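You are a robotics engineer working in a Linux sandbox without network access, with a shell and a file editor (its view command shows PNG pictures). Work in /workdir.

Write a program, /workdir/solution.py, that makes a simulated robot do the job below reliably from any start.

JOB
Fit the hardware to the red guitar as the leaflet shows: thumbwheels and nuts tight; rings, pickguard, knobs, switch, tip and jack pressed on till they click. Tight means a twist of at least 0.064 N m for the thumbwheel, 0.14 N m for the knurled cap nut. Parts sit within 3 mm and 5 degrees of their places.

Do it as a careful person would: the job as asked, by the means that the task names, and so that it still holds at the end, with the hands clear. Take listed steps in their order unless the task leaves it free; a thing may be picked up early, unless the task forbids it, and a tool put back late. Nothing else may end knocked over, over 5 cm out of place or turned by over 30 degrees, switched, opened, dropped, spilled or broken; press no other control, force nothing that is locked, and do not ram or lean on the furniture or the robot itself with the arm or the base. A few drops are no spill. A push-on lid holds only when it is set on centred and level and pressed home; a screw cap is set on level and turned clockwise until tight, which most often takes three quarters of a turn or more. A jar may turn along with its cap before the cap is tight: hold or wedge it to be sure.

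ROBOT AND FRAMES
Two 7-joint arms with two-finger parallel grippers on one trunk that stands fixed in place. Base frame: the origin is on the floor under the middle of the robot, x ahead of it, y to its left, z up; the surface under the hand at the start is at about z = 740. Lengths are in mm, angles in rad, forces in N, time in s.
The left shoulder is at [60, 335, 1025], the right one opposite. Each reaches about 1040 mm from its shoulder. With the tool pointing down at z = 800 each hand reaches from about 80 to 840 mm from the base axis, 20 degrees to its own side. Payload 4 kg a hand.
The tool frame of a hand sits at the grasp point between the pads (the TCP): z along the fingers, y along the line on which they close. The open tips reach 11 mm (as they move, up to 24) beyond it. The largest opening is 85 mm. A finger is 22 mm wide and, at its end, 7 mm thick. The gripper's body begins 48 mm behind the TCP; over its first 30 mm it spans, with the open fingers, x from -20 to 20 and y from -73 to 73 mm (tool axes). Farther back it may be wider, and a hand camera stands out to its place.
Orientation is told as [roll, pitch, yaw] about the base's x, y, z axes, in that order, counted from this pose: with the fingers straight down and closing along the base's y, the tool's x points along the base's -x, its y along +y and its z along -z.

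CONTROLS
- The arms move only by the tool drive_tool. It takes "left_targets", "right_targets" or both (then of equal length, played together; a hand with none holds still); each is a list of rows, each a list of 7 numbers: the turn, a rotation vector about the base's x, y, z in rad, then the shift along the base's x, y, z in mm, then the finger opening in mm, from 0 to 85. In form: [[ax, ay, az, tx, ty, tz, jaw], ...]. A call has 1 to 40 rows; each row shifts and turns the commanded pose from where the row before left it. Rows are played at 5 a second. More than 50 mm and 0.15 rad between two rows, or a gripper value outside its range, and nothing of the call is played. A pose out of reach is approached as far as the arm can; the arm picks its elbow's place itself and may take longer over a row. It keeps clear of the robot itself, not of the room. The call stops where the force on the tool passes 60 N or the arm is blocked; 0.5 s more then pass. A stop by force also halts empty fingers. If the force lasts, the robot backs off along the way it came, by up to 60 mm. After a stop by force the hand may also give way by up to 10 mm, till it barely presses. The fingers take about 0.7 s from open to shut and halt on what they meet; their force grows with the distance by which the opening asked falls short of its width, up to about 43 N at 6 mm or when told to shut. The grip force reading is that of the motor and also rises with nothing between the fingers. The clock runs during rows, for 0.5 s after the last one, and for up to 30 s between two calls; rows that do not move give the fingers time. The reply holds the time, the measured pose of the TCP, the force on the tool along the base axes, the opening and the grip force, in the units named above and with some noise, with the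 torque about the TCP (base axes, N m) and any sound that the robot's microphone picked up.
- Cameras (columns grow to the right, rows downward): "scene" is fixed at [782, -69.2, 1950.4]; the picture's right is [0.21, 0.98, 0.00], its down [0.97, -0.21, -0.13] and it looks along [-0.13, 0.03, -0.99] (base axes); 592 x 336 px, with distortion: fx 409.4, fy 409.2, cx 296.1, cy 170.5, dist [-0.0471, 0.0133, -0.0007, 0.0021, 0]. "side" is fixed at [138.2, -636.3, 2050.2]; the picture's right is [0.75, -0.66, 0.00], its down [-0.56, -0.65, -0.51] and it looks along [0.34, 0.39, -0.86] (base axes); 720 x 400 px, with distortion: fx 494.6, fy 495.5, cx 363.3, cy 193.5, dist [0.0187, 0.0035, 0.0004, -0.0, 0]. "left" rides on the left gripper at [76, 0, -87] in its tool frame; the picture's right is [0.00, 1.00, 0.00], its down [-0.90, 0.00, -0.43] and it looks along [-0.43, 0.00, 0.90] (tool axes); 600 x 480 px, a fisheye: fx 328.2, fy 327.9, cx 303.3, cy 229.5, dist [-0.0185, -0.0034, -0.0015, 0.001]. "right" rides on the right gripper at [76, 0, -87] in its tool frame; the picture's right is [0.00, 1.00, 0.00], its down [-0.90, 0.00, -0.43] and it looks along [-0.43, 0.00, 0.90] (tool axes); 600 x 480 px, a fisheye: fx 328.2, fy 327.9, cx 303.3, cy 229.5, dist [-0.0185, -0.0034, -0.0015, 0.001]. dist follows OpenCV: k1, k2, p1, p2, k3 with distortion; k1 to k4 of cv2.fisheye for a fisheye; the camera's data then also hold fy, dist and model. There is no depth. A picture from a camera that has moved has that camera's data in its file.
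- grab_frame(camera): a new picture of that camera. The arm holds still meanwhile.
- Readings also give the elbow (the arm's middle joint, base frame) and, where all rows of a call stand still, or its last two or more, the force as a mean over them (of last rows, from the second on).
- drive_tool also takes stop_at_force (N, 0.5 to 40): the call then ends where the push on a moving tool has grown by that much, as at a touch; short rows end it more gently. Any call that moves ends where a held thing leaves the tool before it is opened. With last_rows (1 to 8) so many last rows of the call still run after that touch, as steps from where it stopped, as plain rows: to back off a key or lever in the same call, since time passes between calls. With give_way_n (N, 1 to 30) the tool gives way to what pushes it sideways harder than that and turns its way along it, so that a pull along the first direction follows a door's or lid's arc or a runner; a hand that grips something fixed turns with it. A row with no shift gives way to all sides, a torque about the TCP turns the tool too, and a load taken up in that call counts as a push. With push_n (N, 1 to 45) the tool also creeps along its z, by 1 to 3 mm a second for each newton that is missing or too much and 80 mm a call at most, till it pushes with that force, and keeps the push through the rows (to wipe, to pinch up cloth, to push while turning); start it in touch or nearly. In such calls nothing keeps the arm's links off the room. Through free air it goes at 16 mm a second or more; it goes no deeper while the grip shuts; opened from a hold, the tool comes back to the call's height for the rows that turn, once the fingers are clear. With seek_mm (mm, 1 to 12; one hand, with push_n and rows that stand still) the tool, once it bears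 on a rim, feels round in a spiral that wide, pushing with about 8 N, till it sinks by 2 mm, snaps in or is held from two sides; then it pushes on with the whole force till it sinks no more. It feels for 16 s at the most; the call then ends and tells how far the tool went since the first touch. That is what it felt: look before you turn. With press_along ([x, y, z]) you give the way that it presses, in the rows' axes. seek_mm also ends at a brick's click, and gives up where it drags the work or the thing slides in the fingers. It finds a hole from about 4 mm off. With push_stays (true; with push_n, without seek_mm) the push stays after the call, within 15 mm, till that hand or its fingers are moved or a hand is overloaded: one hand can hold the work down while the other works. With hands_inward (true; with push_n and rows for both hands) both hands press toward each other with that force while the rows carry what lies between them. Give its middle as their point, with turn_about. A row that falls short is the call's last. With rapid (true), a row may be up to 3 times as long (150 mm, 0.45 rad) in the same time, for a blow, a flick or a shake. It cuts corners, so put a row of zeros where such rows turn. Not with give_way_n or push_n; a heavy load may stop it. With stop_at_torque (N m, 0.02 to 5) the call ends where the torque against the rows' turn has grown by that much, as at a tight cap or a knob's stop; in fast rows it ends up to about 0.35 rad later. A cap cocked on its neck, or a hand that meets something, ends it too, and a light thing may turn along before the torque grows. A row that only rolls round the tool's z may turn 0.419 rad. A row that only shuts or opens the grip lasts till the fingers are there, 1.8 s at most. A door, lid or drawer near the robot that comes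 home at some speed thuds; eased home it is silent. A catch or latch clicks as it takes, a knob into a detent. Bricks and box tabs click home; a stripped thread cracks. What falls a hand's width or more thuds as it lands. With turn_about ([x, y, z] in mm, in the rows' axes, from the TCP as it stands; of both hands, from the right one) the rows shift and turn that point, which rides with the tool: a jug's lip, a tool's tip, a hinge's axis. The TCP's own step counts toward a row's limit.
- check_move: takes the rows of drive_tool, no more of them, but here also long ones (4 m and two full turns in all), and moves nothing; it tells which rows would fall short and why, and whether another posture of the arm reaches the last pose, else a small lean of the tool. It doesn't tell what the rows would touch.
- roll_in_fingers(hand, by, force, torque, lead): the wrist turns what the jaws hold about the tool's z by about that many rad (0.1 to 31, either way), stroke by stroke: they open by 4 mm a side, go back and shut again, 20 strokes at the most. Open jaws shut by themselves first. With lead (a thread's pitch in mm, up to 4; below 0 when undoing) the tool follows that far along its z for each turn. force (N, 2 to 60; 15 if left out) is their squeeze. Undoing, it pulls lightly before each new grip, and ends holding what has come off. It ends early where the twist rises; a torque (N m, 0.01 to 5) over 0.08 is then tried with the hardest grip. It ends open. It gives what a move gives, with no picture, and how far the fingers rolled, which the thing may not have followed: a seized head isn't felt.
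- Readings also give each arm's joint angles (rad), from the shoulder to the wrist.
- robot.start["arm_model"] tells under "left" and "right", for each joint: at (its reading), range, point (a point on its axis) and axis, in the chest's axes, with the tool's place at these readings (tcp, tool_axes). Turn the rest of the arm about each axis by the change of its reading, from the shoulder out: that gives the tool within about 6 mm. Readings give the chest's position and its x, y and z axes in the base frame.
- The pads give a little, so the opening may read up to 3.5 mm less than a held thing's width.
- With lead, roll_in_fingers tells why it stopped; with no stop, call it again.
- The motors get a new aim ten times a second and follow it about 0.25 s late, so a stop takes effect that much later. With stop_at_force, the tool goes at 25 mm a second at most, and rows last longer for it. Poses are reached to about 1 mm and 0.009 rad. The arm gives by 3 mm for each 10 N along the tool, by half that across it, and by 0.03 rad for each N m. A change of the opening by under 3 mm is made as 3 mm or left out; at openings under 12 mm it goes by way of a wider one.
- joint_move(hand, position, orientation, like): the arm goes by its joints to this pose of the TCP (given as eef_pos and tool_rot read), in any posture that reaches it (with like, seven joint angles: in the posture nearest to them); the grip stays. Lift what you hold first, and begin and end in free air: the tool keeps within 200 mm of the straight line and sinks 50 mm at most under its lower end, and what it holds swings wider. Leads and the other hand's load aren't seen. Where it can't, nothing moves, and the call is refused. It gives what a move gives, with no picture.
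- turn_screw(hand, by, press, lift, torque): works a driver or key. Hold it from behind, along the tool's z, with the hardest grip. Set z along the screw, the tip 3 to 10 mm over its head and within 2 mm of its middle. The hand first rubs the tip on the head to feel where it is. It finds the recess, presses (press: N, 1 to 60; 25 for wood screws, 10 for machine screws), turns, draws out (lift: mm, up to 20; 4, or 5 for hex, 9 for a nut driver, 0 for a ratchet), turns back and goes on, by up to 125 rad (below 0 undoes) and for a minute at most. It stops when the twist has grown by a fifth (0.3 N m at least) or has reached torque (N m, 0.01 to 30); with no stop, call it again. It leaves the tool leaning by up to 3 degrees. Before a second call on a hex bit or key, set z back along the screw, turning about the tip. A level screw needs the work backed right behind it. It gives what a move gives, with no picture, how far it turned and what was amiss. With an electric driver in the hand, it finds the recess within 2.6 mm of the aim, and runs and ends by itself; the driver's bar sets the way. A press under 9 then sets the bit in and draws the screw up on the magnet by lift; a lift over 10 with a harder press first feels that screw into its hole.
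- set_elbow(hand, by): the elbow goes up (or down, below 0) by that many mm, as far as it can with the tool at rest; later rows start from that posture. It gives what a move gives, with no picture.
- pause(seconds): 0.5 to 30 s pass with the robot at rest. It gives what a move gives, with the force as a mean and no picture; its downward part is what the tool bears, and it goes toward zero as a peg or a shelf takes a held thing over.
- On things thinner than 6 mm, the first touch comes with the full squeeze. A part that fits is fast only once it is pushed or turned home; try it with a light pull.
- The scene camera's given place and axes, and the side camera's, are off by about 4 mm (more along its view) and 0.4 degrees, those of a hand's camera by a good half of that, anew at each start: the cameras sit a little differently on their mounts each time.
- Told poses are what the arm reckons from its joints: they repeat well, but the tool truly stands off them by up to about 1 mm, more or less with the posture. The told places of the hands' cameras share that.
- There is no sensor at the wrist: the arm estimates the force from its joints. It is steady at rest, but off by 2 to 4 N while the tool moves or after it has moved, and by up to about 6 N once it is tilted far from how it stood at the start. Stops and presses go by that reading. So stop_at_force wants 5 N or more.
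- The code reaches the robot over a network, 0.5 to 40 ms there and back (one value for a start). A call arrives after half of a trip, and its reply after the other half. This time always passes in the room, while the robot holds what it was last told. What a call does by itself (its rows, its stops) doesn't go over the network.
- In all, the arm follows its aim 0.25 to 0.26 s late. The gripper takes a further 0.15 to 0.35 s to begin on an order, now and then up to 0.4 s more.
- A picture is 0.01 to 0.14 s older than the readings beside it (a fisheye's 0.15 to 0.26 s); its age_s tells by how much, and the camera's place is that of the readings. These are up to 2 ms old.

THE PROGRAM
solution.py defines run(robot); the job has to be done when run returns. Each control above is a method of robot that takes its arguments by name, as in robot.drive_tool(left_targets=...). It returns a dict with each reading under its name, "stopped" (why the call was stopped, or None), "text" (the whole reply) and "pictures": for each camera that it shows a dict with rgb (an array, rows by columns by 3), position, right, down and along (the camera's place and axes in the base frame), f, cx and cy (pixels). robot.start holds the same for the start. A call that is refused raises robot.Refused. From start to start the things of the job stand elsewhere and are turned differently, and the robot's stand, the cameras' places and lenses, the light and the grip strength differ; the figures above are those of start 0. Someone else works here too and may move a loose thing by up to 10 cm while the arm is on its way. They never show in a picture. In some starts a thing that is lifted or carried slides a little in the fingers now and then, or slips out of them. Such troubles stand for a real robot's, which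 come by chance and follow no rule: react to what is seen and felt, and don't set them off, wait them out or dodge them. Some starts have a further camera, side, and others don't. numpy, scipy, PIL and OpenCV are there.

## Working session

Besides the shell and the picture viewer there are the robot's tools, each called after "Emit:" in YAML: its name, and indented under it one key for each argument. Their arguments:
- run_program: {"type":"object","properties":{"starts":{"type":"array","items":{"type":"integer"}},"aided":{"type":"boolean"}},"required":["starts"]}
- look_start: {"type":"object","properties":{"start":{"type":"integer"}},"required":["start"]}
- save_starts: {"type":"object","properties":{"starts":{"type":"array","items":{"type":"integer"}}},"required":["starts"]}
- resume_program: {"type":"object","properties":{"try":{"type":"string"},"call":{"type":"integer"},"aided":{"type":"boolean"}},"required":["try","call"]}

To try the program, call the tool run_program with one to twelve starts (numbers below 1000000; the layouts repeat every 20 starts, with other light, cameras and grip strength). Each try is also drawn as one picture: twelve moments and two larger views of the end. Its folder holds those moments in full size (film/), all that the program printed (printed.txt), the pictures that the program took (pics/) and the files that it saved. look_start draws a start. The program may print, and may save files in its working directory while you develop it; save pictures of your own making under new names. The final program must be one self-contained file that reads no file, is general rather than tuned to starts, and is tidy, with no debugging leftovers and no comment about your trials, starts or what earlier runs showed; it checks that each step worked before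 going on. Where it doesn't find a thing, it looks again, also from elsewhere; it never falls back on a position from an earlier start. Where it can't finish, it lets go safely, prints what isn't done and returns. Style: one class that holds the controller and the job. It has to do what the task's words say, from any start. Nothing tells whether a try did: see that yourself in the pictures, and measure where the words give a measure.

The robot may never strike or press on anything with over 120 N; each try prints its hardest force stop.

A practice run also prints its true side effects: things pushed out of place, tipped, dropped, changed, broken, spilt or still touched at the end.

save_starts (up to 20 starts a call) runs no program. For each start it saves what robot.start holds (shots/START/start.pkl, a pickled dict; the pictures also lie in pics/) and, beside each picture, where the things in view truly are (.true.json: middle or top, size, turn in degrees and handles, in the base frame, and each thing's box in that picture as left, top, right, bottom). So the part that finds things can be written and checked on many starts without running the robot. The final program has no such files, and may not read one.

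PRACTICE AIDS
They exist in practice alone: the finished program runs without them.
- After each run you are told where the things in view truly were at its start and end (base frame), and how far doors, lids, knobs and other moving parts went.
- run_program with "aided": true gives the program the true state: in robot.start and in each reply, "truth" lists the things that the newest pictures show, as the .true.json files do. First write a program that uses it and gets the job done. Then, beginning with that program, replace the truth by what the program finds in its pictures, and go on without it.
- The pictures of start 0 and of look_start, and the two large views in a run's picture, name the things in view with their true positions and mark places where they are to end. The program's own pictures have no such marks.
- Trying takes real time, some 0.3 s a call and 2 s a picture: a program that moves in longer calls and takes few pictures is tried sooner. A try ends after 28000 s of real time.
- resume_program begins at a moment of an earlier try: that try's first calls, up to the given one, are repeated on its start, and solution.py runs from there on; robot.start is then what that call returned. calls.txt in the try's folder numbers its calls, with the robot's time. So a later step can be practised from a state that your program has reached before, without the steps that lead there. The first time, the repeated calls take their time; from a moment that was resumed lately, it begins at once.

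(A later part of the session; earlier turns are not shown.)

```bash
cd /workdir && cat src/f_job.py
```

```text
class GuitarJob:
    """Drives one hand at a time, keeps a map of the table, and fits the parts in the leaflet's order.

    A step that goes wrong raises RuntimeError; the part is then looked for and taken anew."""

    def __init__(self, robot):
        self.robot, self.state = robot, robot.start
        self.hand, self.aim, self.jaw = None, None, 85.0
        self.mounts = {}
        self.guitar = self.cells = self.table = self.clutter = self.free = None
        self.loose, self.fitted, self.shunned = [], [], []
        self.load = self.last_seen = None
        self.clicked, self.misses, self.balks = False, 0, 0

    # The job

    def run(self):
        try:
            self.survey()
            for number, step in enumerate(STEPS, 1):
                self.install(step)
                print(f"{number} of {len(STEPS)}: the {step.name} is fitted")
        except (RuntimeError, LookupError, self.robot.Refused) as trouble:
            print(f"Not done ({trouble}):", ", ".join(step.name for step in STEPS[len(self.fitted):]))
        self.finish()

    def install(self, step):
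        """Fits one part; where it lies badly for that, it is first set down in a better way or dragged free."""
        troubles, stuck, self.balks, self.shunned = 0, False, 0, []
        for _ in range(28):
            try:
                if self.load:
                    self.put_aside()
                thing = self.locate(step.name)
                task = thing.name, thing.pose, self.seat(step), self.scene(thing)
                if self.misses > 1:
                    self.drag(thing)
                elif (self.on_guitar(thing) or not stuck) and (plan := best_fitting(*task)):
                    return self.fit_part(step, thing, plan)
                elif plan := plan_staging(*task, troubles):
                    self.take_hold(thing, plan)
                    self.lift(False)
                    self.set_down(plan.spot)
                else:
                    self.drag(thing)
                stuck = False
            except (RuntimeError, self.robot.Refused) as trouble:
                print(f"The {step.name}: {trouble}")
                troubles += 1
                stuck = troubles % 3 == 0
        raise RuntimeError(f"the {step.name} could not be fitted")

    def fit_part(self, step, thing, plan):
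        """Takes a part to its seat and makes it fast; one that holds fast on its seat already stays there."""
        self.take_hold(thing, plan)
        self.clicked = not self.lift(self.on_seat(thing))
        if not self.clicked:
            self.put_on(step)
        self.confirm(step, self.pose() @ self.load.held, self.fasten(step))

    def finish(self):
        """Sets down what is still held and takes the hand away."""
        try:
            if self.load:
                self.put_aside()
            self.park()
        except (RuntimeError, self.robot.Refused) as trouble:
            print(f"The hand could not be cleared: {trouble}")

    # The map

    def ground(self, things=()):
        """The heights of the table, the boards and the guitar, and of some shapes with their poses."""
        def outline(points):
            return carry(self.guitar, np.pad(points, ((0, 0), (0, 1))))

        ground = fill(self.table.copy(), self.cells, outline(GUITAR_OUTLINE), TABLE + BODY)
        for hollow in (*CAVITIES.values(), NECK_POCKET):
            fill(ground, self.cells, outline(hollow), TABLE + BODY - HOLLOW)
        stamp(ground, self.cells, POSTS + PEGS, self.guitar)
        for shape, pose in things:
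            stamp(ground, self.cells, shape.solids, pose)
        return ground

    def scene(self, but=None):
        clutter = np.where(self.clutter > 0, self.clutter, -np.inf)
        return scene_of(self.cells, np.maximum(self.ground(self.things(but)), clutter))

    def things(self, but=None):
        """The shapes and poses of the known parts."""
        things = [(SHAPES[part.name], self.guitar @ part.pose) for part in self.fitted if part is not but]
        return things + [(SHAPES[thing.name], thing.pose) for thing in self.loose if thing is not but]

    def site(self, views, name, but=None):
        """What it takes to make out a named part in some views."""
        things = self.things(but)
        known = things + [(fixture, self.guitar) for fixture in FIXTURES]
        return SimpleNamespace(
            views=[explained(view, known, name) for view in views], cells=self.cells,
            ground=np.maximum(self.ground(things[:len(self.fitted)]), TABLE),
            tops=np.maximum(self.ground(things), TABLE), others=things + [(wall, self.guitar) for wall in WALLS])

    def enter(self, name, pose):
        """Puts a part that the hand has let go of on the map, as the one to go on with."""
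        self.loose.append(SimpleNamespace(name=name, pose=settled(name, pose), sure=1.0, rivals=[], first=True))

    def on_guitar(self, thing):
        place = carry(inverse(self.guitar), middle_of(thing))
        return cv2.pointPolygonTest(GUITAR_OUTLINE.astype(np.float32), tuple(place[:2]), False) > 0

    def on_seat(self, thing):
        return length((thing.pose - self.seat(STEPS[len(self.fitted)]))[:2, 3]) < 3

    def unfitted(self):
        return {step.name for step in STEPS[len(self.fitted):]}

    def guitar_shape(self):
        """A model of the guitar with what has been fitted to it."""
        bare = guitar_model([part.name for part in self.fitted])
        return above(joined([(bare, np.eye(4))] + [(SHAPES[part.name], part.pose) for part in self.fitted]), -0.2)

    def carrier(self, step):
        return next((part for part in self.fitted if part.name == step.on), None)

    def seat(self, step):
        return self.guitar @ (self.carrier(step).pose @ step.seat if step.on else step.seat)

    # Looking

    def look(self):
        """A calibrated view from the working hand, which is at rest."""
        view = make_view(self.robot.grab_frame(camera=self.hand)["pictures"][self.hand])
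        view.tool = self.aim = self.pose()
        place_view(view, view.tool @ self.mounts[self.hand] if self.hand in self.mounts else view.told)
        gripper_shade(view, view.tool, self.width())
        read_tints(view)
        return view

    def look_at(self, point, heading, distance):
        """A view of a point, from the nearer hand unless the other has a much better one."""
        hands = sorted(SIDE, key=lambda hand: length((point - shoulder(hand))[:2]) - 120 * (hand == self.hand))
        scene = self.scene()
        plans = [plan_view(hand, point, heading, distance, self.mounts[hand], scene) for hand in hands]
        other = int(plans[1][0] < plans[0][0] - 1.5)
        if plans[other][1] is None:
            raise RuntimeError("it is out of the cameras' reach")
        self.use(hands[other])
        self.travel(plans[other][1])
        return self.look()

    def survey(self):
        """Looks over the table, calibrates both hand cameras, and maps the guitar, the boards and the parts."""
        for hand in ("left", "right"):
            self.use(hand)
        self.park()
        shape, views = guitar_model(), []
        for x, y in ((450, -40), (600, -40), (450, 100), (450, -180)):
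            self.move(tool((x, y, 980)))
            guitar, share = find_guitar([self.look()], shape)
            if share > 0.45:
                break
        else:
            raise RuntimeError("the guitar was not found")
        for hand in ("right", "left"):
            self.use(hand)
            views += self.sweep(guitar[:2, 3])
        self.guitar, _ = find_guitar(views, shape)
        self.cells = grid(self.guitar[:2, 3] - (300, 740), self.guitar[:2, 3] + (460, 740), 2)
        self.table, self.clutter, self.free = find_ground(views, self.cells, self.guitar)
        self.discover(views, self.ground() <= TABLE + BOARD)

    def sweep(self, middle):
        """Views of the working hand's half of the table; the finger pads in them calibrate its camera."""
        side, views = SIDE[self.hand], []
        poses = [tool((x, 40 * side, 980)) for x in (450, 600)]
        poses += [tool((middle[0] + x, middle[1] + y * side, 930), 0, 0.25 * (x > 0))
                  for x, y in ((0, 330), (-130, 330), (-130, 500), (0, 500), (130, 500), (130, 330))]
        for pose in poses:
            self.move(pose)
            views.append(self.look())
        self.move(poses[2])
        told = inverse(views[0].tool) @ views[0].told
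        mount, share = camera_mount(views[2:], told, self.width())
        self.mounts[self.hand] = mount if share > 0.5 else told
        for view in views:
            place_view(view, view.tool @ self.mounts[self.hand])
            gripper_shade(view, view.tool, self.width())
            read_tints(view)
        return views

    def discover(self, views, where, sought=None):
        """Adds the parts that some views show on some cells to the map.

        Faint things and those on the guitar count only as the kind that is sought, and that kind comes first."""
        site = self.site(views, sought)
        found = find_parts(self.unfitted(), self.free & where, site)
        if sought:
            found += find_parts({sought}, self.free & where, site, lost=True)
        for thing, *rivals in found:
            known = any(length(middle_of(other) - middle_of(thing)) < 8 for other in self.loose)
            if not known and (thing.name == sought or not self.on_guitar(thing)):
                thing.rivals, thing.first = rivals[:3], thing.name == sought
                self.loose.append(thing)
                self.clutter[shadow(self.cells, thing.name, thing.pose, 10) & self.free] = 0

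    def search_near(self, name, heading):
        """Looks for a part around the place where it was last seen."""
        middle, self.last_seen = self.last_seen, None
        views = [self.look_at(middle, heading + by, 260) for by in all_round(3)]
        self.discover(views, np.linalg.norm(self.cells.places - middle[:2], axis=2) < 170, name)

    def search_table(self, name, heading, afresh):
        """Looks for a part all over the table, and perhaps maps all loose parts anew."""
        places = ((0, 100), (-130, 300), (-130, 480), (20, 480), (170, 480), (170, 300), (20, 300))
        points = [self.guitar[:3, 3] + (x, side * y, -BODY) for side in (-1, 1) for x, y in places]
        views = [self.look_at(point, heading + number, 280) for number, point in enumerate(points)]
        if afresh:
            self.loose = []
        self.discover(views, True, name)

    def locate(self, name):
        """A loose part of a kind, seen from close by; a missing one is looked for from ever new sides."""
        def may_be(thing):
            return (any(reading.name == name and reading.sure > 0.6 * thing.sure for reading in [thing] + thing.rivals)
                    and (number == 5 or all(length(middle_of(thing) - place) > 20 for place in self.shunned)))

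        for number in range(6):
            if self.last_seen is not None and number % 3 < 2:
                self.search_near(name, 1.0 * number)
            elif number:
                self.search_table(name, 2.0 * number, number > 3)
            while doubted := list(filter(may_be, self.loose)):
                thing = max(doubted, key=lambda thing: (thing.name == name, thing.first, thing.sure))
                try:
                    thing = self.inspect(thing)
                except RuntimeError as trouble:
                    raise self.shun(thing, str(trouble))
                if thing and thing.name == name:
                    self.loose = [other for other in self.loose if other is thing or not self.on_guitar(other)]
                    return thing
        raise LookupError(f"no {name} is to be seen")

    def inspect(self, thing):
        """Looks at a loose thing from two sides and corrects the map; returns what lies there, if anything."""
        middle, radius = middle_of(thing), SHAPES[thing.name].radius
        outward = middle - shoulder("left" if middle[1] > 0 else "right")
        side = thing.pose[:3, 2] if abs(thing.pose[2, 2]) < 0.7 else np.cross(outward, UP)
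        views = [self.look_at(middle, np.arctan2(side[1], side[0]) + by, 125 + 0.8 * radius) for by in (0, PI)]
        self.loose = [other for other in self.loose if other is not thing]
        site = self.site(views, thing.name)
        readings = [examine(guess.name, guess.pose, site) for guess in [thing] + thing.rivals]
        readings += [examine(thing.name, pose, site) for pose in variants(thing, site)]
        if max(reading.sure for reading in readings) < 0.3:
            near = np.linalg.norm(self.cells.places - middle[:2], axis=2) < radius + 25
            readings += sum(find_parts(self.unfitted(), near, site), [])
            readings += [examine(thing.name, pose, site) for pose in every_way(thing.name, middle, site)]
            readings = polished(readings, site)
        readings = [reading for reading in readings
                    if reading.name == thing.name or reading.sure > 0.13 and not self.on_guitar(reading)]
        best = max(readings, key=lambda reading: reading.sure)
        if any(other.sure > best.sure and holds(other, middle_of(best)) for other in self.loose):
            return None
        if best.sure < np.clip(0.3 * thing.sure, FAINT, 0.13):
            self.last_seen = middle if thing.sure > 0.12 else None
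            return None
        best = max((reading for reading in readings if reading.name == best.name),
                   key=lambda reading: reading.sure * bore_odds(reading.name, reading.pose, views))
        if best.name == TWO_FACED and best.pose[:3, 2] @ (thing.pose[:3, 2] if thing.name == TWO_FACED else UP) < 0:
            best.pose = turned_over(best.name, best.pose)
        best.pose, best.rivals, best.first = settled(best.name, best.pose), [], thing.first
        self.report = sorted(readings, key=lambda reading: -reading.sure)  #DBG
        self.loose = [other for other in self.loose if other.sure > best.sure or not holds(best, middle_of(other))]
        self.loose.append(best)
        return best

    def sight_guitar(self, view, others):
        """Corrects the guitar's pose from a close view; tells whether the view shows it there."""
        shape, flat = self.guitar_shape(), level(*self.guitar[:2, 3], TABLE + BODY, yaw_of(self.guitar))
        pose, share = fit(shape, flat, [view], (0.0015, 0.0015, 0.01, 2, 2, 0.3), (5, 3, 2, 2), others)
        if share < 0.3:
            starts = [shifted(flat, (x, y, 0)) for x in (-6, 0, 6) for y in (-6, 0, 6)]
            pose, share = max((fit(shape, start, [view], (0.0015, 0.0015, 0.04, 6, 6, 0.3), (10, 6, 4, 3, 2, 2), others)
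                               for start in starts), key=lambda result: result[1])
        if share > 0.25:
            self.guitar = pose
        return share > 0.25

    def sight_load(self, view):
        """Corrects the held part's pose in the hand; tells how far it lies from where it was gripped.
< truncated lines 292-353 >
...          raise self.doubt(thing, "the fingers did not close on it")
        held = squeezed(hold, pose, self.pose()) if self.width() < hold.width + 2.5 else inverse(self.pose()) @ pose
        self.load = SimpleNamespace(name=thing.name, hold=hold, held=held, gripped=held, width=self.width())
        self.loose = [other for other in self.loose if other is not thing]

    def lift(self, seated):
        """Lifts the gripped part with a light pull; tells whether it came. Only a seated one may hold fast."""
        start = self.aim
        self.move(shifted(start, 10 * UP), step=2.5, settle=0, stop_at_force=10)
        came = not self.state["stopped"]
        if not came:
            self.move(start, step=2.5)
        if not came and not seated:
            self.enter(self.load.name, self.pose() @ self.load.held)
            self.let_go(8)
            raise self.doubt(self.loose[-1], "it is caught on something")
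        self.misses = 0
        return came

    def drag(self, thing):
        """Slides a part that can't be gripped where it lies into the open, with the fingertips on its top."""
        self.misses = 0
        plan = plan_drag(thing.name, thing.pose, self.scene(thing))
        if not plan:
            raise self.shun(thing, "the hands can't get at it")
        hand, pose, shift = plan
        self.use(hand)
        self.hover(pose, 0)
        self.move(shifted(pose, 20 * UP), step=10, settle=0, stop_at_force=9)
        self.move(shifted(pose, -11 * UP), step=2, settle=0, stop_at_force=6)
        touched = self.state["stopped"] and self.aim[2, 3] < pose[2, 3] + 12
        if touched:
            self.move(shifted(self.aim, shift), step=4, push_n=6, press_along=[0, 0, -1])
            thing.pose = shifted(thing.pose, shift)
        self.ease()
        self.move(shifted(self.aim, 30 * UP), step=10, settle=0)
        if not touched:
            raise self.shun(thing, "the fingertips did not find it")

    def set_down(self, pose):
        """Lowers the held part to a pose on a flat top and lets go of it."""
        self.travel(shifted(pose @ inverse(self.load.held), 18 * UP))
        self.sight_load(self.look())
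        self.move(shifted(self.aim, -21 * UP), step=2, settle=0, stop_at_force=6)
        name, pose = self.load.name, self.pose() @ self.load.held
        lying = toppled(name, pose)
        self.let_go(10 if lying is pose else 85)
        self.enter(name, lying)

    def put_aside(self):
        """Sets the held part down on the nearest free place."""
        load, scene = self.load, self.scene()
        for lean in KINDS[load.name].leans:
            rest = laid_down(load.name, load.held, lean)
            if rest is None:
                continue
            if places := spots(self.hand, load.name, load.hold, load.held, rest, scene, self.aim[:3, 3], self.hand):
                return self.set_down(places[0])
        raise RuntimeError("there is no place to set it down")

    def let_go(self, spare):
        """Takes the push off, opens the fingers a little and draws them up."""
        width, self.load = self.width(), None
        self.ease()
        self.grip(width + spare)
        self.aim = self.pose()
        self.move(shifted(self.aim, 30 * UP), step=10, settle=0)

    def over(self, step, height):
        """The hand pose near its present one that holds the part at a height above its seat."""
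        load, seat = self.load, self.seat(step)
        repeats = KINDS[load.name].repeats
        yaw = yaw_of(inverse(seat) @ self.aim @ load.held)
        return seat @ level(0, 0, height, round(yaw / repeats) * repeats if repeats else yaw) @ inverse(load.held)

    def height(self, step):
        return (inverse(self.seat(step)) @ self.pose() @ self.load.held)[2, 3]

    def put_on(self, step):
        """Brings the held part over its seat, lines it up by sight and lowers it till it rests there."""
        fits = FITS[step.name]
        caught = fits.rest + min(0.55 * (fits.entry - fits.rest), 2) if fits.click is None else fits.entry - 2.5
        poses, costs = seatings(self.hand, step.name, self.load.held, self.seat(step), self.scene())
        self.travel(shifted(poses[costs.argmin()], (fits.entry + 10) * UP))
        for _ in range(3):
            for height in (fits.entry + 4, fits.entry + 2):
                self.line_up(step)
                self.move(self.over(step, height), step=10)
            self.move(self.over(step, fits.rest - 5), step=2, settle=0, stop_at_force=7)
            self.bear_down()
            if self.height(step) > caught:
                self.push(10, seek_mm=3)
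                self.bear_down()
            upside_down = step.name == TWO_FACED and self.height(step) < 0.4 * fits.rest
            if self.height(step) < caught and not upside_down:
                return
            self.ease()
            self.move(self.over(step, fits.entry + 8), step=5)
            if upside_down:
                self.load.held = self.load.gripped = turned_over(step.name, self.load.held)
                raise RuntimeError("its thread does not take this way up")
        raise RuntimeError("it does not go onto its seat")

    def line_up(self, step):
        """Sights the held part and what it goes onto in one picture."""
        view = self.look()
        slid, share = self.sight_load(view)
        if slid > 2 or share < 0.2 or abs(self.width() - self.load.width) > 2:
            raise RuntimeError("it has slid in the fingers")
        others = [(SHAPES[step.name], view.tool @ self.load.held)]
        if not self.sight_guitar(view, others):
            self.move(shifted(self.aim, 160 * UP))
            guitar, share = find_guitar([self.look()], self.guitar_shape())
            self.guitar = guitar if share > 0.35 else self.guitar
            raise RuntimeError("the guitar is no longer where it was seen")
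        if step.on:
            part = self.carrier(step)
            shape = above(SHAPES[part.name], -part.pose[2, 3] - 0.2)
            pose, share = fit(shape, self.guitar @ part.pose, [view], (0.001, 0.001, 0.004, 0.5, 0.5, 0.05), (3, 2, 2),
                              others + close_to(shape, self.guitar @ part.pose, self.things(part)))
            if share > 0.25:
                part.pose = inverse(self.guitar) @ pose

    def fasten(self, step):
        """Makes the held part fast on its seat and lets go of it; tells whether it was felt or heard to be."""
        fits = FITS[step.name]
        if fits.torque:
            return self.screw_down(step)
        if fits.click is not None:
            return self.press_home(step)
        self.let_go(7)
        return True

    def screw_down(self, step):
        """Turns the part down its thread till it has twice stood well over the twist that makes it tight."""
        fits, seat = FITS[step.name], self.seat(step)
        rise = self.pose()[2, 3] - seat[2, 3] - self.height(step)
        to_go, stops = min(self.height(step), fits.rest), 0
        self.ease()
        self.load = None
        for _ in range(8):
            self.hear(self.robot.roll_in_fingers(hand=self.hand, by=min(25.0, 2 * PI * max(to_go, 0) / PITCH + 6),
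                                                 force=15, torque=fits.torque, lead=PITCH))
            self.aim, self.jaw = self.pose(), self.width()
            to_go -= PITCH * float(self.state.get("fingers rolled", 0)) / (2 * PI)
            stopped = self.state["stopped"] or ""
            stops += ("twist" in stopped or "too hard" in stopped) and to_go < 1
            if stops == 2 or to_go < -4 or "nothing" in stopped:
                break
            self.move(tool(seat[:3, 3] + (rise + max(to_go, 0)) * UP, lean_and_spin(self.aim)[1]), step=5)
        self.move(shifted(self.aim, 30 * UP), step=10, settle=0)
        return stops == 2

    def press_home(self, step):
        """Presses harder and harder till the part clicks: in the grip, and failing that with the fingertips."""
        for force in (14, 20, 26, 32):
            if not self.clicked:
                self.push(force)
        self.let_go(7)
        if not self.clicked:
            opening, seat = FITS[step.name].click, self.seat(step)
            top = seat[2, 3] + SHAPES[step.name].skin[:, 2].max() + fingertip(opening)
            self.move(frame((*self.aim[:2, 3], top + 12), self.aim[:3, :3]), step=10)
            self.grip(opening)
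            self.move(shifted(self.aim, -40 * UP), step=2, settle=0, stop_at_force=7)
            for force in (20, 30, 40):
                if not self.clicked:
                    self.push(force)
            self.ease()
            self.move(shifted(self.aim, 30 * UP), step=10, settle=0)
        return self.clicked

    def confirm(self, step, released, fast):
        """Checks in pictures that a part sits on its seat, and enters it on the map."""
        repeats, yaw = KINDS[step.name].repeats, yaw_of(inverse(self.seat(step)) @ released)
        turned = level(0, 0, 0, round(yaw / repeats) * repeats if repeats else 0)
        self.grip(85)
        views = []
        for heading in (None, PI / 2, -PI / 2) if fast else ():
            views.append(self.look() if heading is None else self.look_at(self.seat(step)[:3, 3], heading, 150))
            self.sight_guitar(views[-1], [(SHAPES[step.name], self.seat(step))])
            seat = self.seat(step) @ turned
            shape = above(SHAPES[step.name], self.guitar[2, 3] - seat[2, 3] - 0.2)
            pose, share = fit(shape, seat, views, (0.02, 0.02, 0.02 if repeats else 0.001, 1, 1, 1), (6, 4, 3, 2, 2),
                              close_to(shape, seat, self.things()))
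            self.report = (share, (inverse(seat) @ pose)[:3, 3], tilt_of(inverse(seat) @ pose))  #DBG
            if share > 0.25 and length(pose[:3, 3] - seat[:3, 3]) < 2.2 and tilt_of(pose) < 0.07:
                self.loose = [thing for thing in self.loose if not self.on_guitar(thing)]
                self.fitted.append(SimpleNamespace(name=step.name, pose=inverse(self.guitar) @ seat))
                return
        self.enter(step.name, released)
        raise RuntimeError("it does not sit on its seat" if fast else "it did not come fast")

    # Moving

    def pose(self):
        turned = Rotation.from_euler("xyz", self.state[f"{self.hand}_tool_rot"]).as_matrix()
        return frame(self.state[f"{self.hand}_eef_pos"], turned @ POINTING_DOWN)

    def width(self):
        return float(np.clip(self.state[f"{self.hand}_grip_width"], 0, 85.3))

    def joints(self):
        return np.array(self.state[f"{self.hand}_joint angles"])

    def twist(self):
        return PI - self.joints()[6]

    def hear(self, reply):
        self.state = reply
        self.clicked |= any(sound in str(reply.get("heard")) for sound in ("snap", "click"))

    def twisted(self):
        """Whether the elbow has left the side on which the plans count on it."""
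        return abs(wrap(self.joints()[2] + SWIVEL)) > 1.5 or self.joints()[1] < -0.3

    def use(self, hand):
        """Makes a hand the working one; the other waits at its side."""
        if self.hand and (hand != self.hand or self.twisted()):
            self.park()
        if hand != self.hand:
            self.hand, self.jaw = hand, 85.0
            self.aim = self.pose()

    def park(self, straight=False):
        """Takes the working hand to its side, and its arm into a plain posture."""
        place, yaw = [330, 560 * SIDE[self.hand], 1000], 1.5 * SIDE[self.hand]
        if straight or self.cells is None:
            self.move(tool(place, yaw))
        else:
            self.travel(tool(place, yaw))
        if np.abs(self.joints() - PARKED)[1:3].max() > 0.4 and self.aim[2, 3] > 940:
            with suppress(self.robot.Refused):
                self.hear(self.robot.joint_move(hand=self.hand, position=place, orientation=[0, 0, yaw], like=PARKED))
            self.aim = self.pose()

    def move(self, pose, jaw=None, step=48, settle=2, **options):
        """Takes the working hand straight to a pose and lets it settle there for some rows."""
        self.jaw = float(np.clip(self.jaw if jaw is None else jaw, 0, 85))
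        poses = [*way_between(self.hand, self.aim, pose, self.twist(), step), *[pose] * settle]
        rows = [[*map(float, turn_of(b @ inverse(a))), *map(float, (b - a)[:3, 3]), self.jaw]
                for a, b in zip(poses, poses[1:])]
        for first in range(0, len(rows), 40):
            self.hear(self.robot.drive_tool(**{f"{self.hand}_targets": rows[first:first + 40]}, **options))
            if self.state["stopped"]:
                break
        astray = length((self.pose() - pose)[:3, 3]) + 50 * length(turn_of(self.pose() @ inverse(pose)))
        self.aim = self.pose() if self.state["stopped"] or "push_n" in options or astray > 4 else pose
        if self.load and (self.width() < 1.5 or "left the tool" in (self.state["stopped"] or "")):
            self.load, self.last_seen = None, np.r_[self.aim[:2, 3], TABLE + BOARD]
            raise RuntimeError("it slipped out of the fingers")
        if self.state["stopped"] and not options:
            raise RuntimeError(f"the arm {self.state['stopped']}")

    def grip(self, opening):
        self.move(self.aim, opening, settle=3)

    def push(self, force, **options):
        self.move(self.aim, settle=6, push_n=force, press_along=[0, 0, -1], **options)

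    def bear_down(self):
        """Pushes lightly till the hand sinks no further."""
        for _ in range(4):
            height = self.pose()[2, 3]
            self.push(6)
            if height - self.pose()[2, 3] < 2.5:
                return

    def ease(self):
        """Draws the commanded pose back by as much as the arm gives under its push."""
        push = self.state[f"{self.hand}_contact_force"][2]
        if push > 2:
            self.move(shifted(self.aim, GIVE * push * UP), settle=1)
            self.aim = self.pose()

    def travel(self, goal):
        """Takes the working hand to a pose over all that is in the way; an empty hand arrives wide open."""
        width = round(self.width())
        points = np.vstack(hand_points(width, width) + (carry(self.load.held, SHAPES[self.load.name].skin),)
                           if self.load else hand_points(85, 0))
        corners = plan_route(self.hand, self.aim, goal, self.twist(), self.scene(), points)
        step = 28 if self.load else 48
        for number, corner in enumerate(corners):
            if length(corner - self.aim) > 0.01 and length(corner - goal) > 0.01:
                self.move(corner, step=step, settle=0)
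            if number == 0 and not self.load and self.jaw < 85:
                self.move(self.aim, 85, settle=0)
        for _ in range(3):
            self.move(goal, step=step)
            if self.aim is goal:
                return
        self.move(shifted(self.aim, (1000 - self.aim[2, 3]) * UP), step=step)
        self.park(straight=True)
        raise RuntimeError("the arm does not get there")


def run(robot):
    GuitarJob(robot).run()
```

```bash
cd /workdir && cat src/a_geom.py src/b_see.py
```

```text
"""Fits the hardware to the red guitar, step by step as its leaflet shows.

Lengths are in mm and angles in rad; poses are 4 x 4 matrices in the base frame.
Every thing is a small model of prisms whose edges are fitted to the hand cameras' pictures.
"""
from contextlib import suppress
from functools import lru_cache
from itertools import product
from types import SimpleNamespace

import cv2
import numpy as np
from scipy.spatial.transform import Rotation

PI = np.pi
UP = np.array([0.0, 0.0, 1.0])
POINTING_DOWN = np.diag([-1.0, 1.0, -1.0])
SIDE = {"left": 1, "right": -1}


# Poses

def turn(vector):
    return cv2.Rodrigues(np.asarray(vector, float))[0]


def turn_of(matrix):
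    return Rotation.from_matrix(matrix[:3, :3]).as_rotvec()


def frame(place=(0, 0, 0), axes=None):
    pose = np.eye(4)
    pose[:3, 3] = place
    if axes is not None:
        pose[:3, :3] = axes
    return pose


def level(x, y, z, yaw=0.0):
    return frame((x, y, z), turn((0, 0, yaw)))


def inverse(pose):
    return frame(-pose[:3, :3].T @ pose[:3, 3], pose[:3, :3].T)


def carry(pose, points):
    return np.asarray(points, float) @ pose[:3, :3].T + pose[:3, 3]


def shifted(pose, by):
    return frame(pose[:3, 3] + by, pose[:3, :3])


def length(vector):
    return float(np.linalg.norm(vector))


def farthest(points, others):
    return float(np.linalg.norm(points - others, axis=1).max())


def unit(vectors):
    return vectors / np.maximum(np.linalg.norm(vectors, axis=-1, keepdims=True), 1e-9)


def wrap(angle):
    return (angle + PI) % (2 * PI) - PI


def yaw_of(pose):
    return np.arctan2(pose[1, 0] - pose[0, 1], pose[0, 0] + pose[1, 1])


def tilt_of(pose):
    return float(np.arccos(np.clip(pose[2, 2], -1, 1)))


def tool(place, yaw=0.0, pitch=0.0):
    """A hand's pose with a level closing line; a positive pitch points the fingers away from its camera."""
    return frame(place, turn((0, 0, yaw)) @ turn((0, -pitch, 0)) @ POINTING_DOWN)


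def least_turn(start, end):
    """The smallest turn, as a vector, that takes one direction to another."""
    axis = np.cross(start, end)
    return unit(axis) * np.arctan2(length(axis), np.dot(start, end))


# Models

def circle(diameter, x=0.0, y=0.0, corners=24):
    angles = np.arange(corners) * 2 * PI / corners
    return np.c_[x + diameter / 2 * np.cos(angles), y + diameter / 2 * np.sin(angles)]


def rounded(corners, radii):
    """A convex outline, counterclockwise, with its corners rounded."""
    corners = np.array(corners, float)
    points = []
    for i, radius in enumerate(np.broadcast_to(radii, len(corners))):
        before, after = unit(corners[i] - corners[i - 1]), unit(corners[(i + 1) % len(corners)] - corners[i])
        bend = np.arccos(before @ after)
        centre = corners[i] + unit(after - before) * radius / np.cos(bend / 2)
        steps = 1 if radius == 0 else 3 if radius < 4 else 6
        angles = np.arctan2(-before[0], before[1]) + np.linspace(0, bend, steps)
        points += list(centre + radius * np.c_[np.cos(angles), np.sin(angles)])
    return np.array(points)


def oblong(wide, long, x=0.0, y=0.0, radii=0.0):
    return rounded(np.array([(1, -1), (1, 1), (-1, 1), (-1, -1)]) * (wide / 2, long / 2) + (x, y), radii)


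def prism(outline, low, high, paint=None, bevel=(0, 0), hole=None, at=None):
    """A convex solid along z, its low and high edges rounded by bevel, perhaps with a hole through it."""
    at = np.eye(4) if at is None else at
    way = unit(np.roll(outline, -1, 0) - outline)
    sides = np.c_[way[:, 1], -way[:, 0], np.zeros(len(way))]
    normals = np.vstack([sides, UP, -UP]) @ at[:3, :3].T
    offsets = np.r_[np.sum(sides[:, :2] * outline, 1), high, -low] + normals @ at[:3, 3]
    corners = carry(at, np.vstack([np.c_[outline, np.full(len(outline), z)] for z in (low, high)]))
    middle = (corners.min(0) + corners.max(0)) / 2
    return SimpleNamespace(
        outline=outline, low=low, high=high, paint=paint, bevel=bevel, at=at, sides=sides, normals=normals,
        offsets=offsets, corners=corners, middle=middle, radius=np.linalg.norm(corners - middle, axis=1).max(),
        hole=None if hole is None else prism(hole, low - 1, high + 1, at=at))


def hull_of(points):
    """The outline of some points, seen from above."""
    return cv2.convexHull(np.asarray(points)[:, :2].astype(np.float32))[:, 0]


def along_outline(outline, spacing):
    """Evenly spread points on an outline, with the number of the side that each lies on."""
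    sides = np.roll(outline, -1, 0) - outline
    ends = np.r_[0, np.cumsum(np.linalg.norm(sides, axis=1))]
    count = max(10, round(ends[-1] / spacing))
    way = (np.arange(count) + 0.5) * ends[-1] / count
    side = np.searchsorted(ends, way) - 1
    return outline[side] + sides[side] * ((way - ends[side]) / np.diff(ends)[side])[:, None], side


def edge_points(solid, spacing, outward=1):
    """Rows of place, direction, the two faces' normals, sharpness and bevel for points on a prism's edges."""
    rows = []
    sides = solid.sides * outward
    points, side = along_outline(solid.outline, spacing)
    for z, face, bevel in zip((solid.low, solid.high), (-UP, UP), solid.bevel):
        rows += [np.r_[p, z, -sides[i, 1], sides[i, 0], 0, sides[i], face, bevel < 2, bevel]
                 for p, i in zip(points, side)]
    low, high = solid.low + solid.bevel[0], solid.high - solid.bevel[1]
    count = round((high - low) / spacing)
    for z in low + (np.arange(count) + 0.5) * (high - low) / max(count, 1):
        rows += [np.r_[p, z, UP, sides[i], sides[i - 1], sides[i] @ sides[i - 1] < 0.3, 0]
                 for i, p in enumerate(solid.outline)]
    return moved_edges(np.array(rows), solid.at)


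def moved_edges(rows, pose):
    directions = (rows[:, 3:12].reshape(-1, 3) @ pose[:3, :3].T).reshape(-1, 9)
    return np.c_[carry(pose, rows[:, :3]), directions, rows[:, 12:]]


def model(solids, marks=(), spacing=2.0):
    """Solids and flat marks (outline, height, facing, paint) with points on all their edges."""
    rows = [edge_points(s, spacing) for s in solids] + [edge_points(s.hole, spacing, -1) for s in solids if s.hole]
    skin = np.vstack([s.corners for s in solids] + [edge_points(s, 2 * spacing)[:, :3] for s in solids])
    for outline, z, facing, _ in marks:
        points, side = along_outline(outline, spacing)
        way = unit(np.roll(outline, -1, 0) - outline)
        rows.append(np.array([np.r_[p, z, way[i], 0, facing * UP, facing * UP, 1, 0]
                              for p, i in zip(points, side)]))
    return bounded(solids, [prism(o, z - 0.1, z + 0.1, paint) for o, z, _, paint in marks if paint],
                   np.vstack(rows), skin)


def bounded(solids, marks, edges, skin):
    low, high = edges[:, :3].min(0), edges[:, :3].max(0)
    return SimpleNamespace(solids=solids, marks=marks, edges=edges, skin=skin, middle=(low + high) / 2,
                           radius=farthest(skin, (low + high) / 2),
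                           long=np.eye(3)[int((high - low) @ (1, -1, 0) < 5)])


def joined(placed):
    """One model made of several, each given with its pose."""
    def moved(solid, pose):
        return prism(solid.outline, solid.low, solid.high, solid.paint, solid.bevel,
                     solid.hole and solid.hole.outline, pose @ solid.at)

    return bounded([moved(s, pose) for shape, pose in placed for s in shape.solids], [],
                   np.vstack([moved_edges(shape.edges, pose) for shape, pose in placed]),
                   np.vstack([carry(pose, shape.skin) for shape, pose in placed]))


def above(shape, z):
    """A model without the edges that are sunk below a height."""
    return bounded(shape.solids, shape.marks, shape.edges[shape.edges[:, 2] > z], shape.skin)


def span(solid, eye, rays):
    """How far along each ray it enters and leaves a convex solid."""
    rate = rays @ solid.normals.T
    far = (solid.offsets - solid.normals @ eye) / np.where(np.abs(rate) < 1e-9, 1e-9, rate)
    return np.where(rate < -1e-9, far, -np.inf).max(1), np.where(rate < -1e-9, np.inf, far).min(1)


def cast(solids, eye, rays):
    """For rays from an eye, the distance to the first solid met and that solid's number (-1 for none)."""
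    depth, which = np.full(len(rays), np.inf), np.full(len(rays), -1)
    for number, solid in enumerate(solids):
        to = solid.middle - eye
        near = np.flatnonzero(to @ to - (rays @ to) ** 2 < solid.radius ** 2)
        if len(near):
            enter, leave = span(solid, eye, rays[near])
            if solid.hole:
                first, last = span(solid.hole, eye, rays[near])
                enter = np.where((first <= enter) & (last > enter), last, enter)
            hit = (enter < leave - 0.05) & (enter > 0) & (enter < depth[near])
            depth[near[hit]], which[near[hit]] = enter[hit], number
    return depth, which


# Pictures

def project(view, points):
    """The pixels at which a hand's fisheye camera shows some points."""
    x, y, z = carry(view.into, points).T
    off = np.hypot(x, y)
    angle = np.arctan2(off, z)
    scale = angle * np.polyval(view.lens, angle ** 2) / np.maximum(off, 1e-9)
    return np.c_[x * scale, y * scale] * view.focal + view.centre


def rays_of(view, pixels):
    """Directions in the base frame of a hand camera's pixels."""
    flat = (np.asarray(pixels, float) - view.centre) / view.focal
    off = np.maximum(np.linalg.norm(flat, axis=1), 1e-9)
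    angle = off
    for _ in range(5):
        angle = off / np.polyval(view.lens, angle ** 2)
    return np.c_[flat * (np.sin(angle) / off)[:, None], np.cos(angle)] @ view.pose[:3, :3].T


def sample(image, pixels, smooth=True):
    """An image's values at an array of pixels; nought outside it."""
    flat = np.clip(pixels, -1e4, 1e4).astype(np.float32).reshape(-1, 2)
    padded = np.vstack([flat, np.zeros((-len(flat) % 256 or 256, 2), np.float32)]).reshape(-1, 256, 2)
    values = cv2.remap(image, padded, None, cv2.INTER_LINEAR if smooth else cv2.INTER_NEAREST)
    return values.reshape(-1, *image.shape[2:])[:len(flat)].reshape(*pixels.shape[:-1], *image.shape[2:])


def make_view(picture):
    """A hand camera's picture with its lens, placed where the robot tells that the camera is."""
    pose = frame(picture["position"], Rotation.from_matrix(
        np.array([picture["right"], picture["down"], picture["along"]]).T).as_matrix())
    view = SimpleNamespace(
        told=pose, image=cv2.GaussianBlur(picture["rgb"].astype(np.float32), (0, 0), 0.6),
        lens=np.r_[1, picture["dist"]][::-1], focal=np.array([picture["f"], picture["fy"]]),
        centre=np.array([picture["cx"], picture["cy"]]), clear=np.ones(picture["rgb"].shape[:2], np.uint8))
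    place_view(view, pose)
    return view


def place_view(view, pose):
    view.pose, view.into = pose, inverse(pose)


def visible_edges(shape, pose, view, others=()):
    """The numbers and places of a model's edge points that a view can show, and which lie on a contour."""
    eye = carry(inverse(pose), view.pose[:3, 3])
    rows = shape.edges
    to_eye = eye - rows[:, :3]
    first, second = np.sum(rows[:, 6:9] * to_eye, 1), np.sum(rows[:, 9:12] * to_eye, 1)
    contour = (first > 0) != (second > 0)
    index = np.flatnonzero(contour | ((first > 0) & (rows[:, 12] > 0)))
    far = np.linalg.norm(to_eye[index], axis=1)
    rays = -to_eye[index] / far[:, None]
    free = cast(shape.solids, eye, rays)[0] > far - 0.7
    for other, at in others:
        into = inverse(at) @ pose
        free &= cast(other.solids, carry(into, eye), rays @ into[:3, :3].T)[0] > far - 0.7
    index = index[free]
    rows, contour = rows[index], contour[index]
    shares = np.where(contour[:, None], np.abs(np.c_[second[index], first[index]]), 1)
    bulge = unit(shares[:, :1] * rows[:, 6:9] + shares[:, 1:] * rows[:, 9:12]) - rows[:, 6:9] - rows[:, 9:12]
    return index, carry(pose, rows[:, :3] + rows[:, 13:] * bulge), contour


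def seek_edges(shape, pose, view, reach, others=()):
    """Looks across each visible model edge, up to reach pixels, for the picture's edge."""
    index, points, contour = visible_edges(shape, pose, view, others)
    pixels = project(view, points)
    moves = np.stack([project(view, points + 0.1 * axis) - pixels for axis in np.eye(3)], -1) / 0.1
    way = np.einsum("nij,nj->ni", moves, shape.edges[index, 3:6] @ pose[:3, :3].T)
    across = unit(way)[:, ::-1] * (1, -1)
    outward = np.einsum("nij,nj->ni", moves, (shape.edges[index, 6:9] + shape.edges[index, 9:12]) @ pose[:3, :3].T)
    across *= np.where(np.sum(across * outward, 1) < 0, 1, -1)[:, None]
    steps = np.arange(-reach - 1.5, reach + 1.6, 0.5)
    lines = pixels[:, None] + across[:, None] * steps[:, None]
    keep = sample(view.clear, pixels, False) > 0
    colours = sample(view.image, lines[keep])
    change = np.linalg.norm(colours[:, 4:] - colours[:, :-4], axis=2)
    clear = sample(view.clear, lines[keep], False)
    before, here, after = change[:, :-2], change[:, 1:-1], change[:, 2:]
    peak = (here >= before) & (here > after) & (here > 7) & (clear[:, 3:-3] > 0)
    merit = peak * here / (here + 25)
    outside = np.maximum.accumulate(peak * np.clip(here / 20 - 0.5, 0, 1), axis=1)
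    merit[:, 1:] *= 1 - 0.6 * outside[:, :-1] * contour[keep, None]
    merit *= np.exp(-0.7 * (steps[3:-3] / reach) ** 2)
    rows, best = np.arange(len(merit)), merit.argmax(1)
    before, here, after = before[rows, best], here[rows, best], after[rows, best]
    offset = steps[3:-3][best] + 0.25 * np.clip((before - after) / np.minimum(before - 2 * here + after, -1e-6), -1, 1)
    mark = np.all(shape.edges[index, 6:9] == shape.edges[index, 9:12], 1)
    trust = np.where(mark & (reach > 3) & bool(shape.marks), 0.05, 1)
    return SimpleNamespace(
        index=index[keep], contour=contour[keep], points=points[keep], pixels=pixels[keep], across=across[keep],
        slope=np.einsum("ni,nij->nj", across[keep], moves[keep]), offset=offset,
        found=peak[rows, best] * here ** 2 / (here ** 2 + 22 ** 2),
        mark=mark[keep], worth=(np.where(contour | (shape.edges[index, 13] == 0), 1, 0.25) * trust)[keep])


def fit(shape, pose, views, spread, reaches=(6, 4, 3, 2, 2), others=(), expected=None):
    """Moves a model till its edges lie on the pictures' edges.

    spread says how far the pose may lie from the expected one: three turns and three shifts along the
    base's axes, or their 6 x 6 covariance. Returns the pose and the share of the edges that were found."""
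    expected = pose if expected is None else expected
    spread = np.asarray(spread, float)
    firmness = np.linalg.inv(spread) if spread.ndim == 2 else np.diag(spread ** -2.0)
    share = 0.0
    for reach in reaches:
        sought = [seek_edges(shape, pose, view, reach, others) for view in views]
        points, slope, offset, found, worth = (np.concatenate([getattr(edges, name) for edges in sought])
                                               for name in ("points", "slope", "offset", "found", "worth"))
        if len(points) < 8:
            return pose, 0.0
        middle = carry(pose, shape.middle)
        rate = np.c_[np.cross(points - middle, slope), slope]
        astray = np.r_[turn_of(pose @ inverse(expected)), middle - carry(expected, shape.middle)]
        step = np.zeros(6)
        for width in (reach, reach / 2, reach / 3, reach / 3):
            trust = 0.5 * found * worth / (1 + ((offset - rate @ step) / width) ** 2) ** 2
            step = np.linalg.solve(rate.T @ (rate * trust[:, None]) + firmness,
                                   rate.T @ (trust * offset) - firmness @ astray)
        pose = frame(middle + step[3:], turn(step[:3])) @ frame(-middle) @ pose
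        share = float(np.average(found * np.exp(-0.5 * ((offset - rate @ step) / 0.8) ** 2), weights=worth))
    return pose, share
```

```bash
cd /workdir && sed -n 285,358p src/f_job.py; cat src/d_arm.py
```

```text
                               for start in starts), key=lambda result: result[1])
        if share > 0.25:
            self.guitar = pose
        return share > 0.25

    def sight_load(self, view):
        """Corrects the held part's pose in the hand; tells how far it lies from where it was gripped.

        A fit from farther off counts only if it lies elsewhere in the picture and is clearly the better one."""
        load, shape = self.load, SHAPES[self.load.name]
        gripped, ends = view.tool @ load.gripped, np.vstack([(0, 0, 0), shape.middle])
        spin = 0.001 if load.hold.across is None else 0.03
        fits = [fit(shape, view.tool @ load.held, [view], (0.03, 0.03, spin, 1, 1, 0.5), (5, 4, 3, 2, 2),
                    expected=gripped)]
        shown = project(view, carry(fits[0][0], ends))
        for x, z in ((-6, -5), (-3, -2), (0, 4), (0, 8), (3, 2), (6, 5)):
            pose, share = fit(shape, view.tool @ frame((x, 0, z)) @ load.gripped, [view], (0.1, 0.1, spin, 2, 2, 2))
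            if farthest(project(view, carry(pose, ends)), shown) > 4 and share > 1.05 * fits[0][1]:
                fits.append((pose, share / 1.2))
        pose, share = max(fits, key=lambda result: result[1] * np.prod(
            np.add(likeness(shape, result[0], [view]), (0.1, 0.2))))
        load.held = inverse(view.tool) @ pose
        return farthest(carry(pose, ends), carry(gripped, ends)), share

    # Handling

    def hover(self, pose, opening):
        """Takes the open hand over a pose, as close as there is room, and gives the view from there."""
        over = shifted(pose, 40 * UP)
        self.travel(shifted(over, max(8 - hand_room(self.scene(), over, 85, 85, True), 0) * UP))
        view = self.look()
        self.grip(opening)
        return view

    def doubt(self, thing, why):
        """The trouble that a part could not be taken: what lies there is to be looked at anew."""
        self.misses += 1
        thing.sure, self.last_seen = 0.4 * thing.sure, middle_of(thing)
        return RuntimeError(why)

    def shun(self, thing, why):
        """The trouble that a part could not be got at: if it was faint or this recurs, it is sought elsewhere first."""
        self.balks += 1
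        if self.balks > 8:
            raise LookupError(f"no {thing.name} is to be had")
        if thing.sure < 0.14 or self.balks > 2:
            self.shunned.append(middle_of(thing))
        return self.doubt(thing, why)

    def take_hold(self, thing, plan):
        """Checks from above that a part still lies there, and grips it."""
        shape, hold = SHAPES[thing.name], plan.hold
        self.use(plan.hand)
        site = self.site([self.hover(thing.pose @ plan.grasp, plan.opening)], thing.name, thing)
        if not self.on_seat(thing) and examine(thing.name, thing.pose, site).sure < min(0.05, 0.2 * thing.sure):
            raise self.doubt(thing, "it is no longer where it was seen")
        pose, _ = fit(shape, thing.pose, site.views, (0.002, 0.002, 0.03, 1.5, 1.5, 0.1), (5, 4, 3, 2, 2),
                      close_to(shape, thing.pose, site.others))
        grasp = pose @ plan.grasp
        way_in = unit(UP - grasp[2, 1] * grasp[:3, 1])
        self.move(shifted(grasp, 36 * way_in))
        self.move(grasp, step=5, stop_at_force=9)
        if length(self.pose()[:3, 3] - grasp[:3, 3]) > 2.5:
            self.move(shifted(grasp, 36 * way_in), step=10)
            raise self.doubt(thing, "the fingers met something on their way to it")
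        self.grip(0)
        if not hold.width - 4.5 < self.width() < plan.width + 2.5:
            self.grip(plan.opening)
            raise self.doubt(thing, "the fingers did not close on it")
        held = squeezed(hold, pose, self.pose()) if self.width() < hold.width + 2.5 else inverse(self.pose()) @ pose
        self.load = SimpleNamespace(name=thing.name, hold=hold, held=held, gripped=held, width=self.width())
        self.loose = [other for other in self.loose if other is not thing]

    def lift(self, seated):


# The arms

GIVE = 0.3  # mm for each newton of push
SWIVEL = 0.72  # how far the upper arm is turned to hold the elbow outward
PARKED = [-1.3, 0.23, -SWIVEL, 1.82, 0.16, 1.16, 2.17]


def shoulder(hand):
    return np.array([60.0, 335.0 * SIDE[hand], 1025.0])


def lean_and_spin(pose):
    """A tool's orientation as a lean from pointing down and a spin about its own axis."""
    lean = least_turn(-UP, pose[:3, 2])
    return lean, yaw_of(turn(-lean) @ pose[:3, :3] @ POINTING_DOWN)


def posture(hand, poses):
    """The shoulder's distance from the wrist, the wrist's bend and its twist that tool poses call for."""
    side, upper, fore = SIDE[hand], 421.0, 314.0
    wrist = poses[..., :3, 3] - 309.5 * poses[..., :3, 2] - shoulder(hand)
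    x, y, z = np.moveaxis(wrist, -1, 0)
    far = np.linalg.norm(wrist, axis=-1)
    bend = np.arccos(np.clip((far ** 2 - upper ** 2 - fore ** 2) / (2 * upper * fore), -1, 1))
    aside = fore * np.sin(bend) * np.sin(SWIVEL)
    out = np.sqrt(np.maximum(x * x + y * y - aside ** 2, 1))
    polar = np.arctan2(out, z) - np.arctan2(fore * np.sin(bend) * np.cos(SWIVEL), upper + fore * np.cos(bend))
    heading = np.arctan2(y, x) + side * np.arctan2(aside, out)
    elbow = upper * np.stack([np.sin(polar) * np.cos(heading), np.sin(polar) * np.sin(heading), np.cos(polar)], -1)
    x, y, z = np.moveaxis(np.einsum("...i,...ij->...j", unit(wrist - elbow), poses[..., :3, :3]), -1, 0)
    return far, np.arccos(z), (-side * np.arctan2(y, -x)) % (2 * PI)


def strain(hand, poses, rise=0.0):
    """How awkward tool poses are for an arm, also when they are raised by rise; infinite where it can't take them."""
    worst = 0.0
    for z in {0.0, rise}:
        far, bend, twist = posture(hand, poses + frame((0, 0, z)) - np.eye(4))
        loads = np.abs([(far - 510) / (212 if z else 208), (bend - 1.12) / 0.8, (twist - PI) / (PI - 0.35)])
        worst = np.maximum(worst, np.where(loads.max(0) < 1, 0.4 * np.sum(loads ** 6, 0), np.inf))
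    return worst


def way_between(hand, start, end, twist, step):
    """Poses from start to end that spin the tool whichever way its wrist, now at twist, allows."""
    (lean, spin), (last_lean, last_spin) = lean_and_spin(start), lean_and_spin(end)

    def poses(count, by):
        return np.array([frame(start[:3, 3] + t * (end[:3, 3] - start[:3, 3]),
                               turn(lean + t * (last_lean - lean)) @ turn((0, 0, spin + t * by)) @ POINTING_DOWN)
                         for t in np.linspace(0, 1, count + 1)])

    by, far = wrap(last_spin - spin), length(end[:3, 3] - start[:3, 3])
    twists = np.unwrap(posture(hand, poses(8, by))[2])
    reached = twist + twists[-1] - twists[0]
    if abs(reached - PI) > PI + 0.1 and np.hypot(*(end - start)[:2, 3]) + 200 * abs(by) > 25:
        by += np.sign(PI - reached) * 2 * PI * SIDE[hand]
    way = poses(16, by)
    turned = 16 * max(length(turn_of(b @ inverse(a))) for a, b in zip(way, way[1:]))
    return poses(int(np.ceil(max(far / step, turned / 0.14, 1))), by)
```

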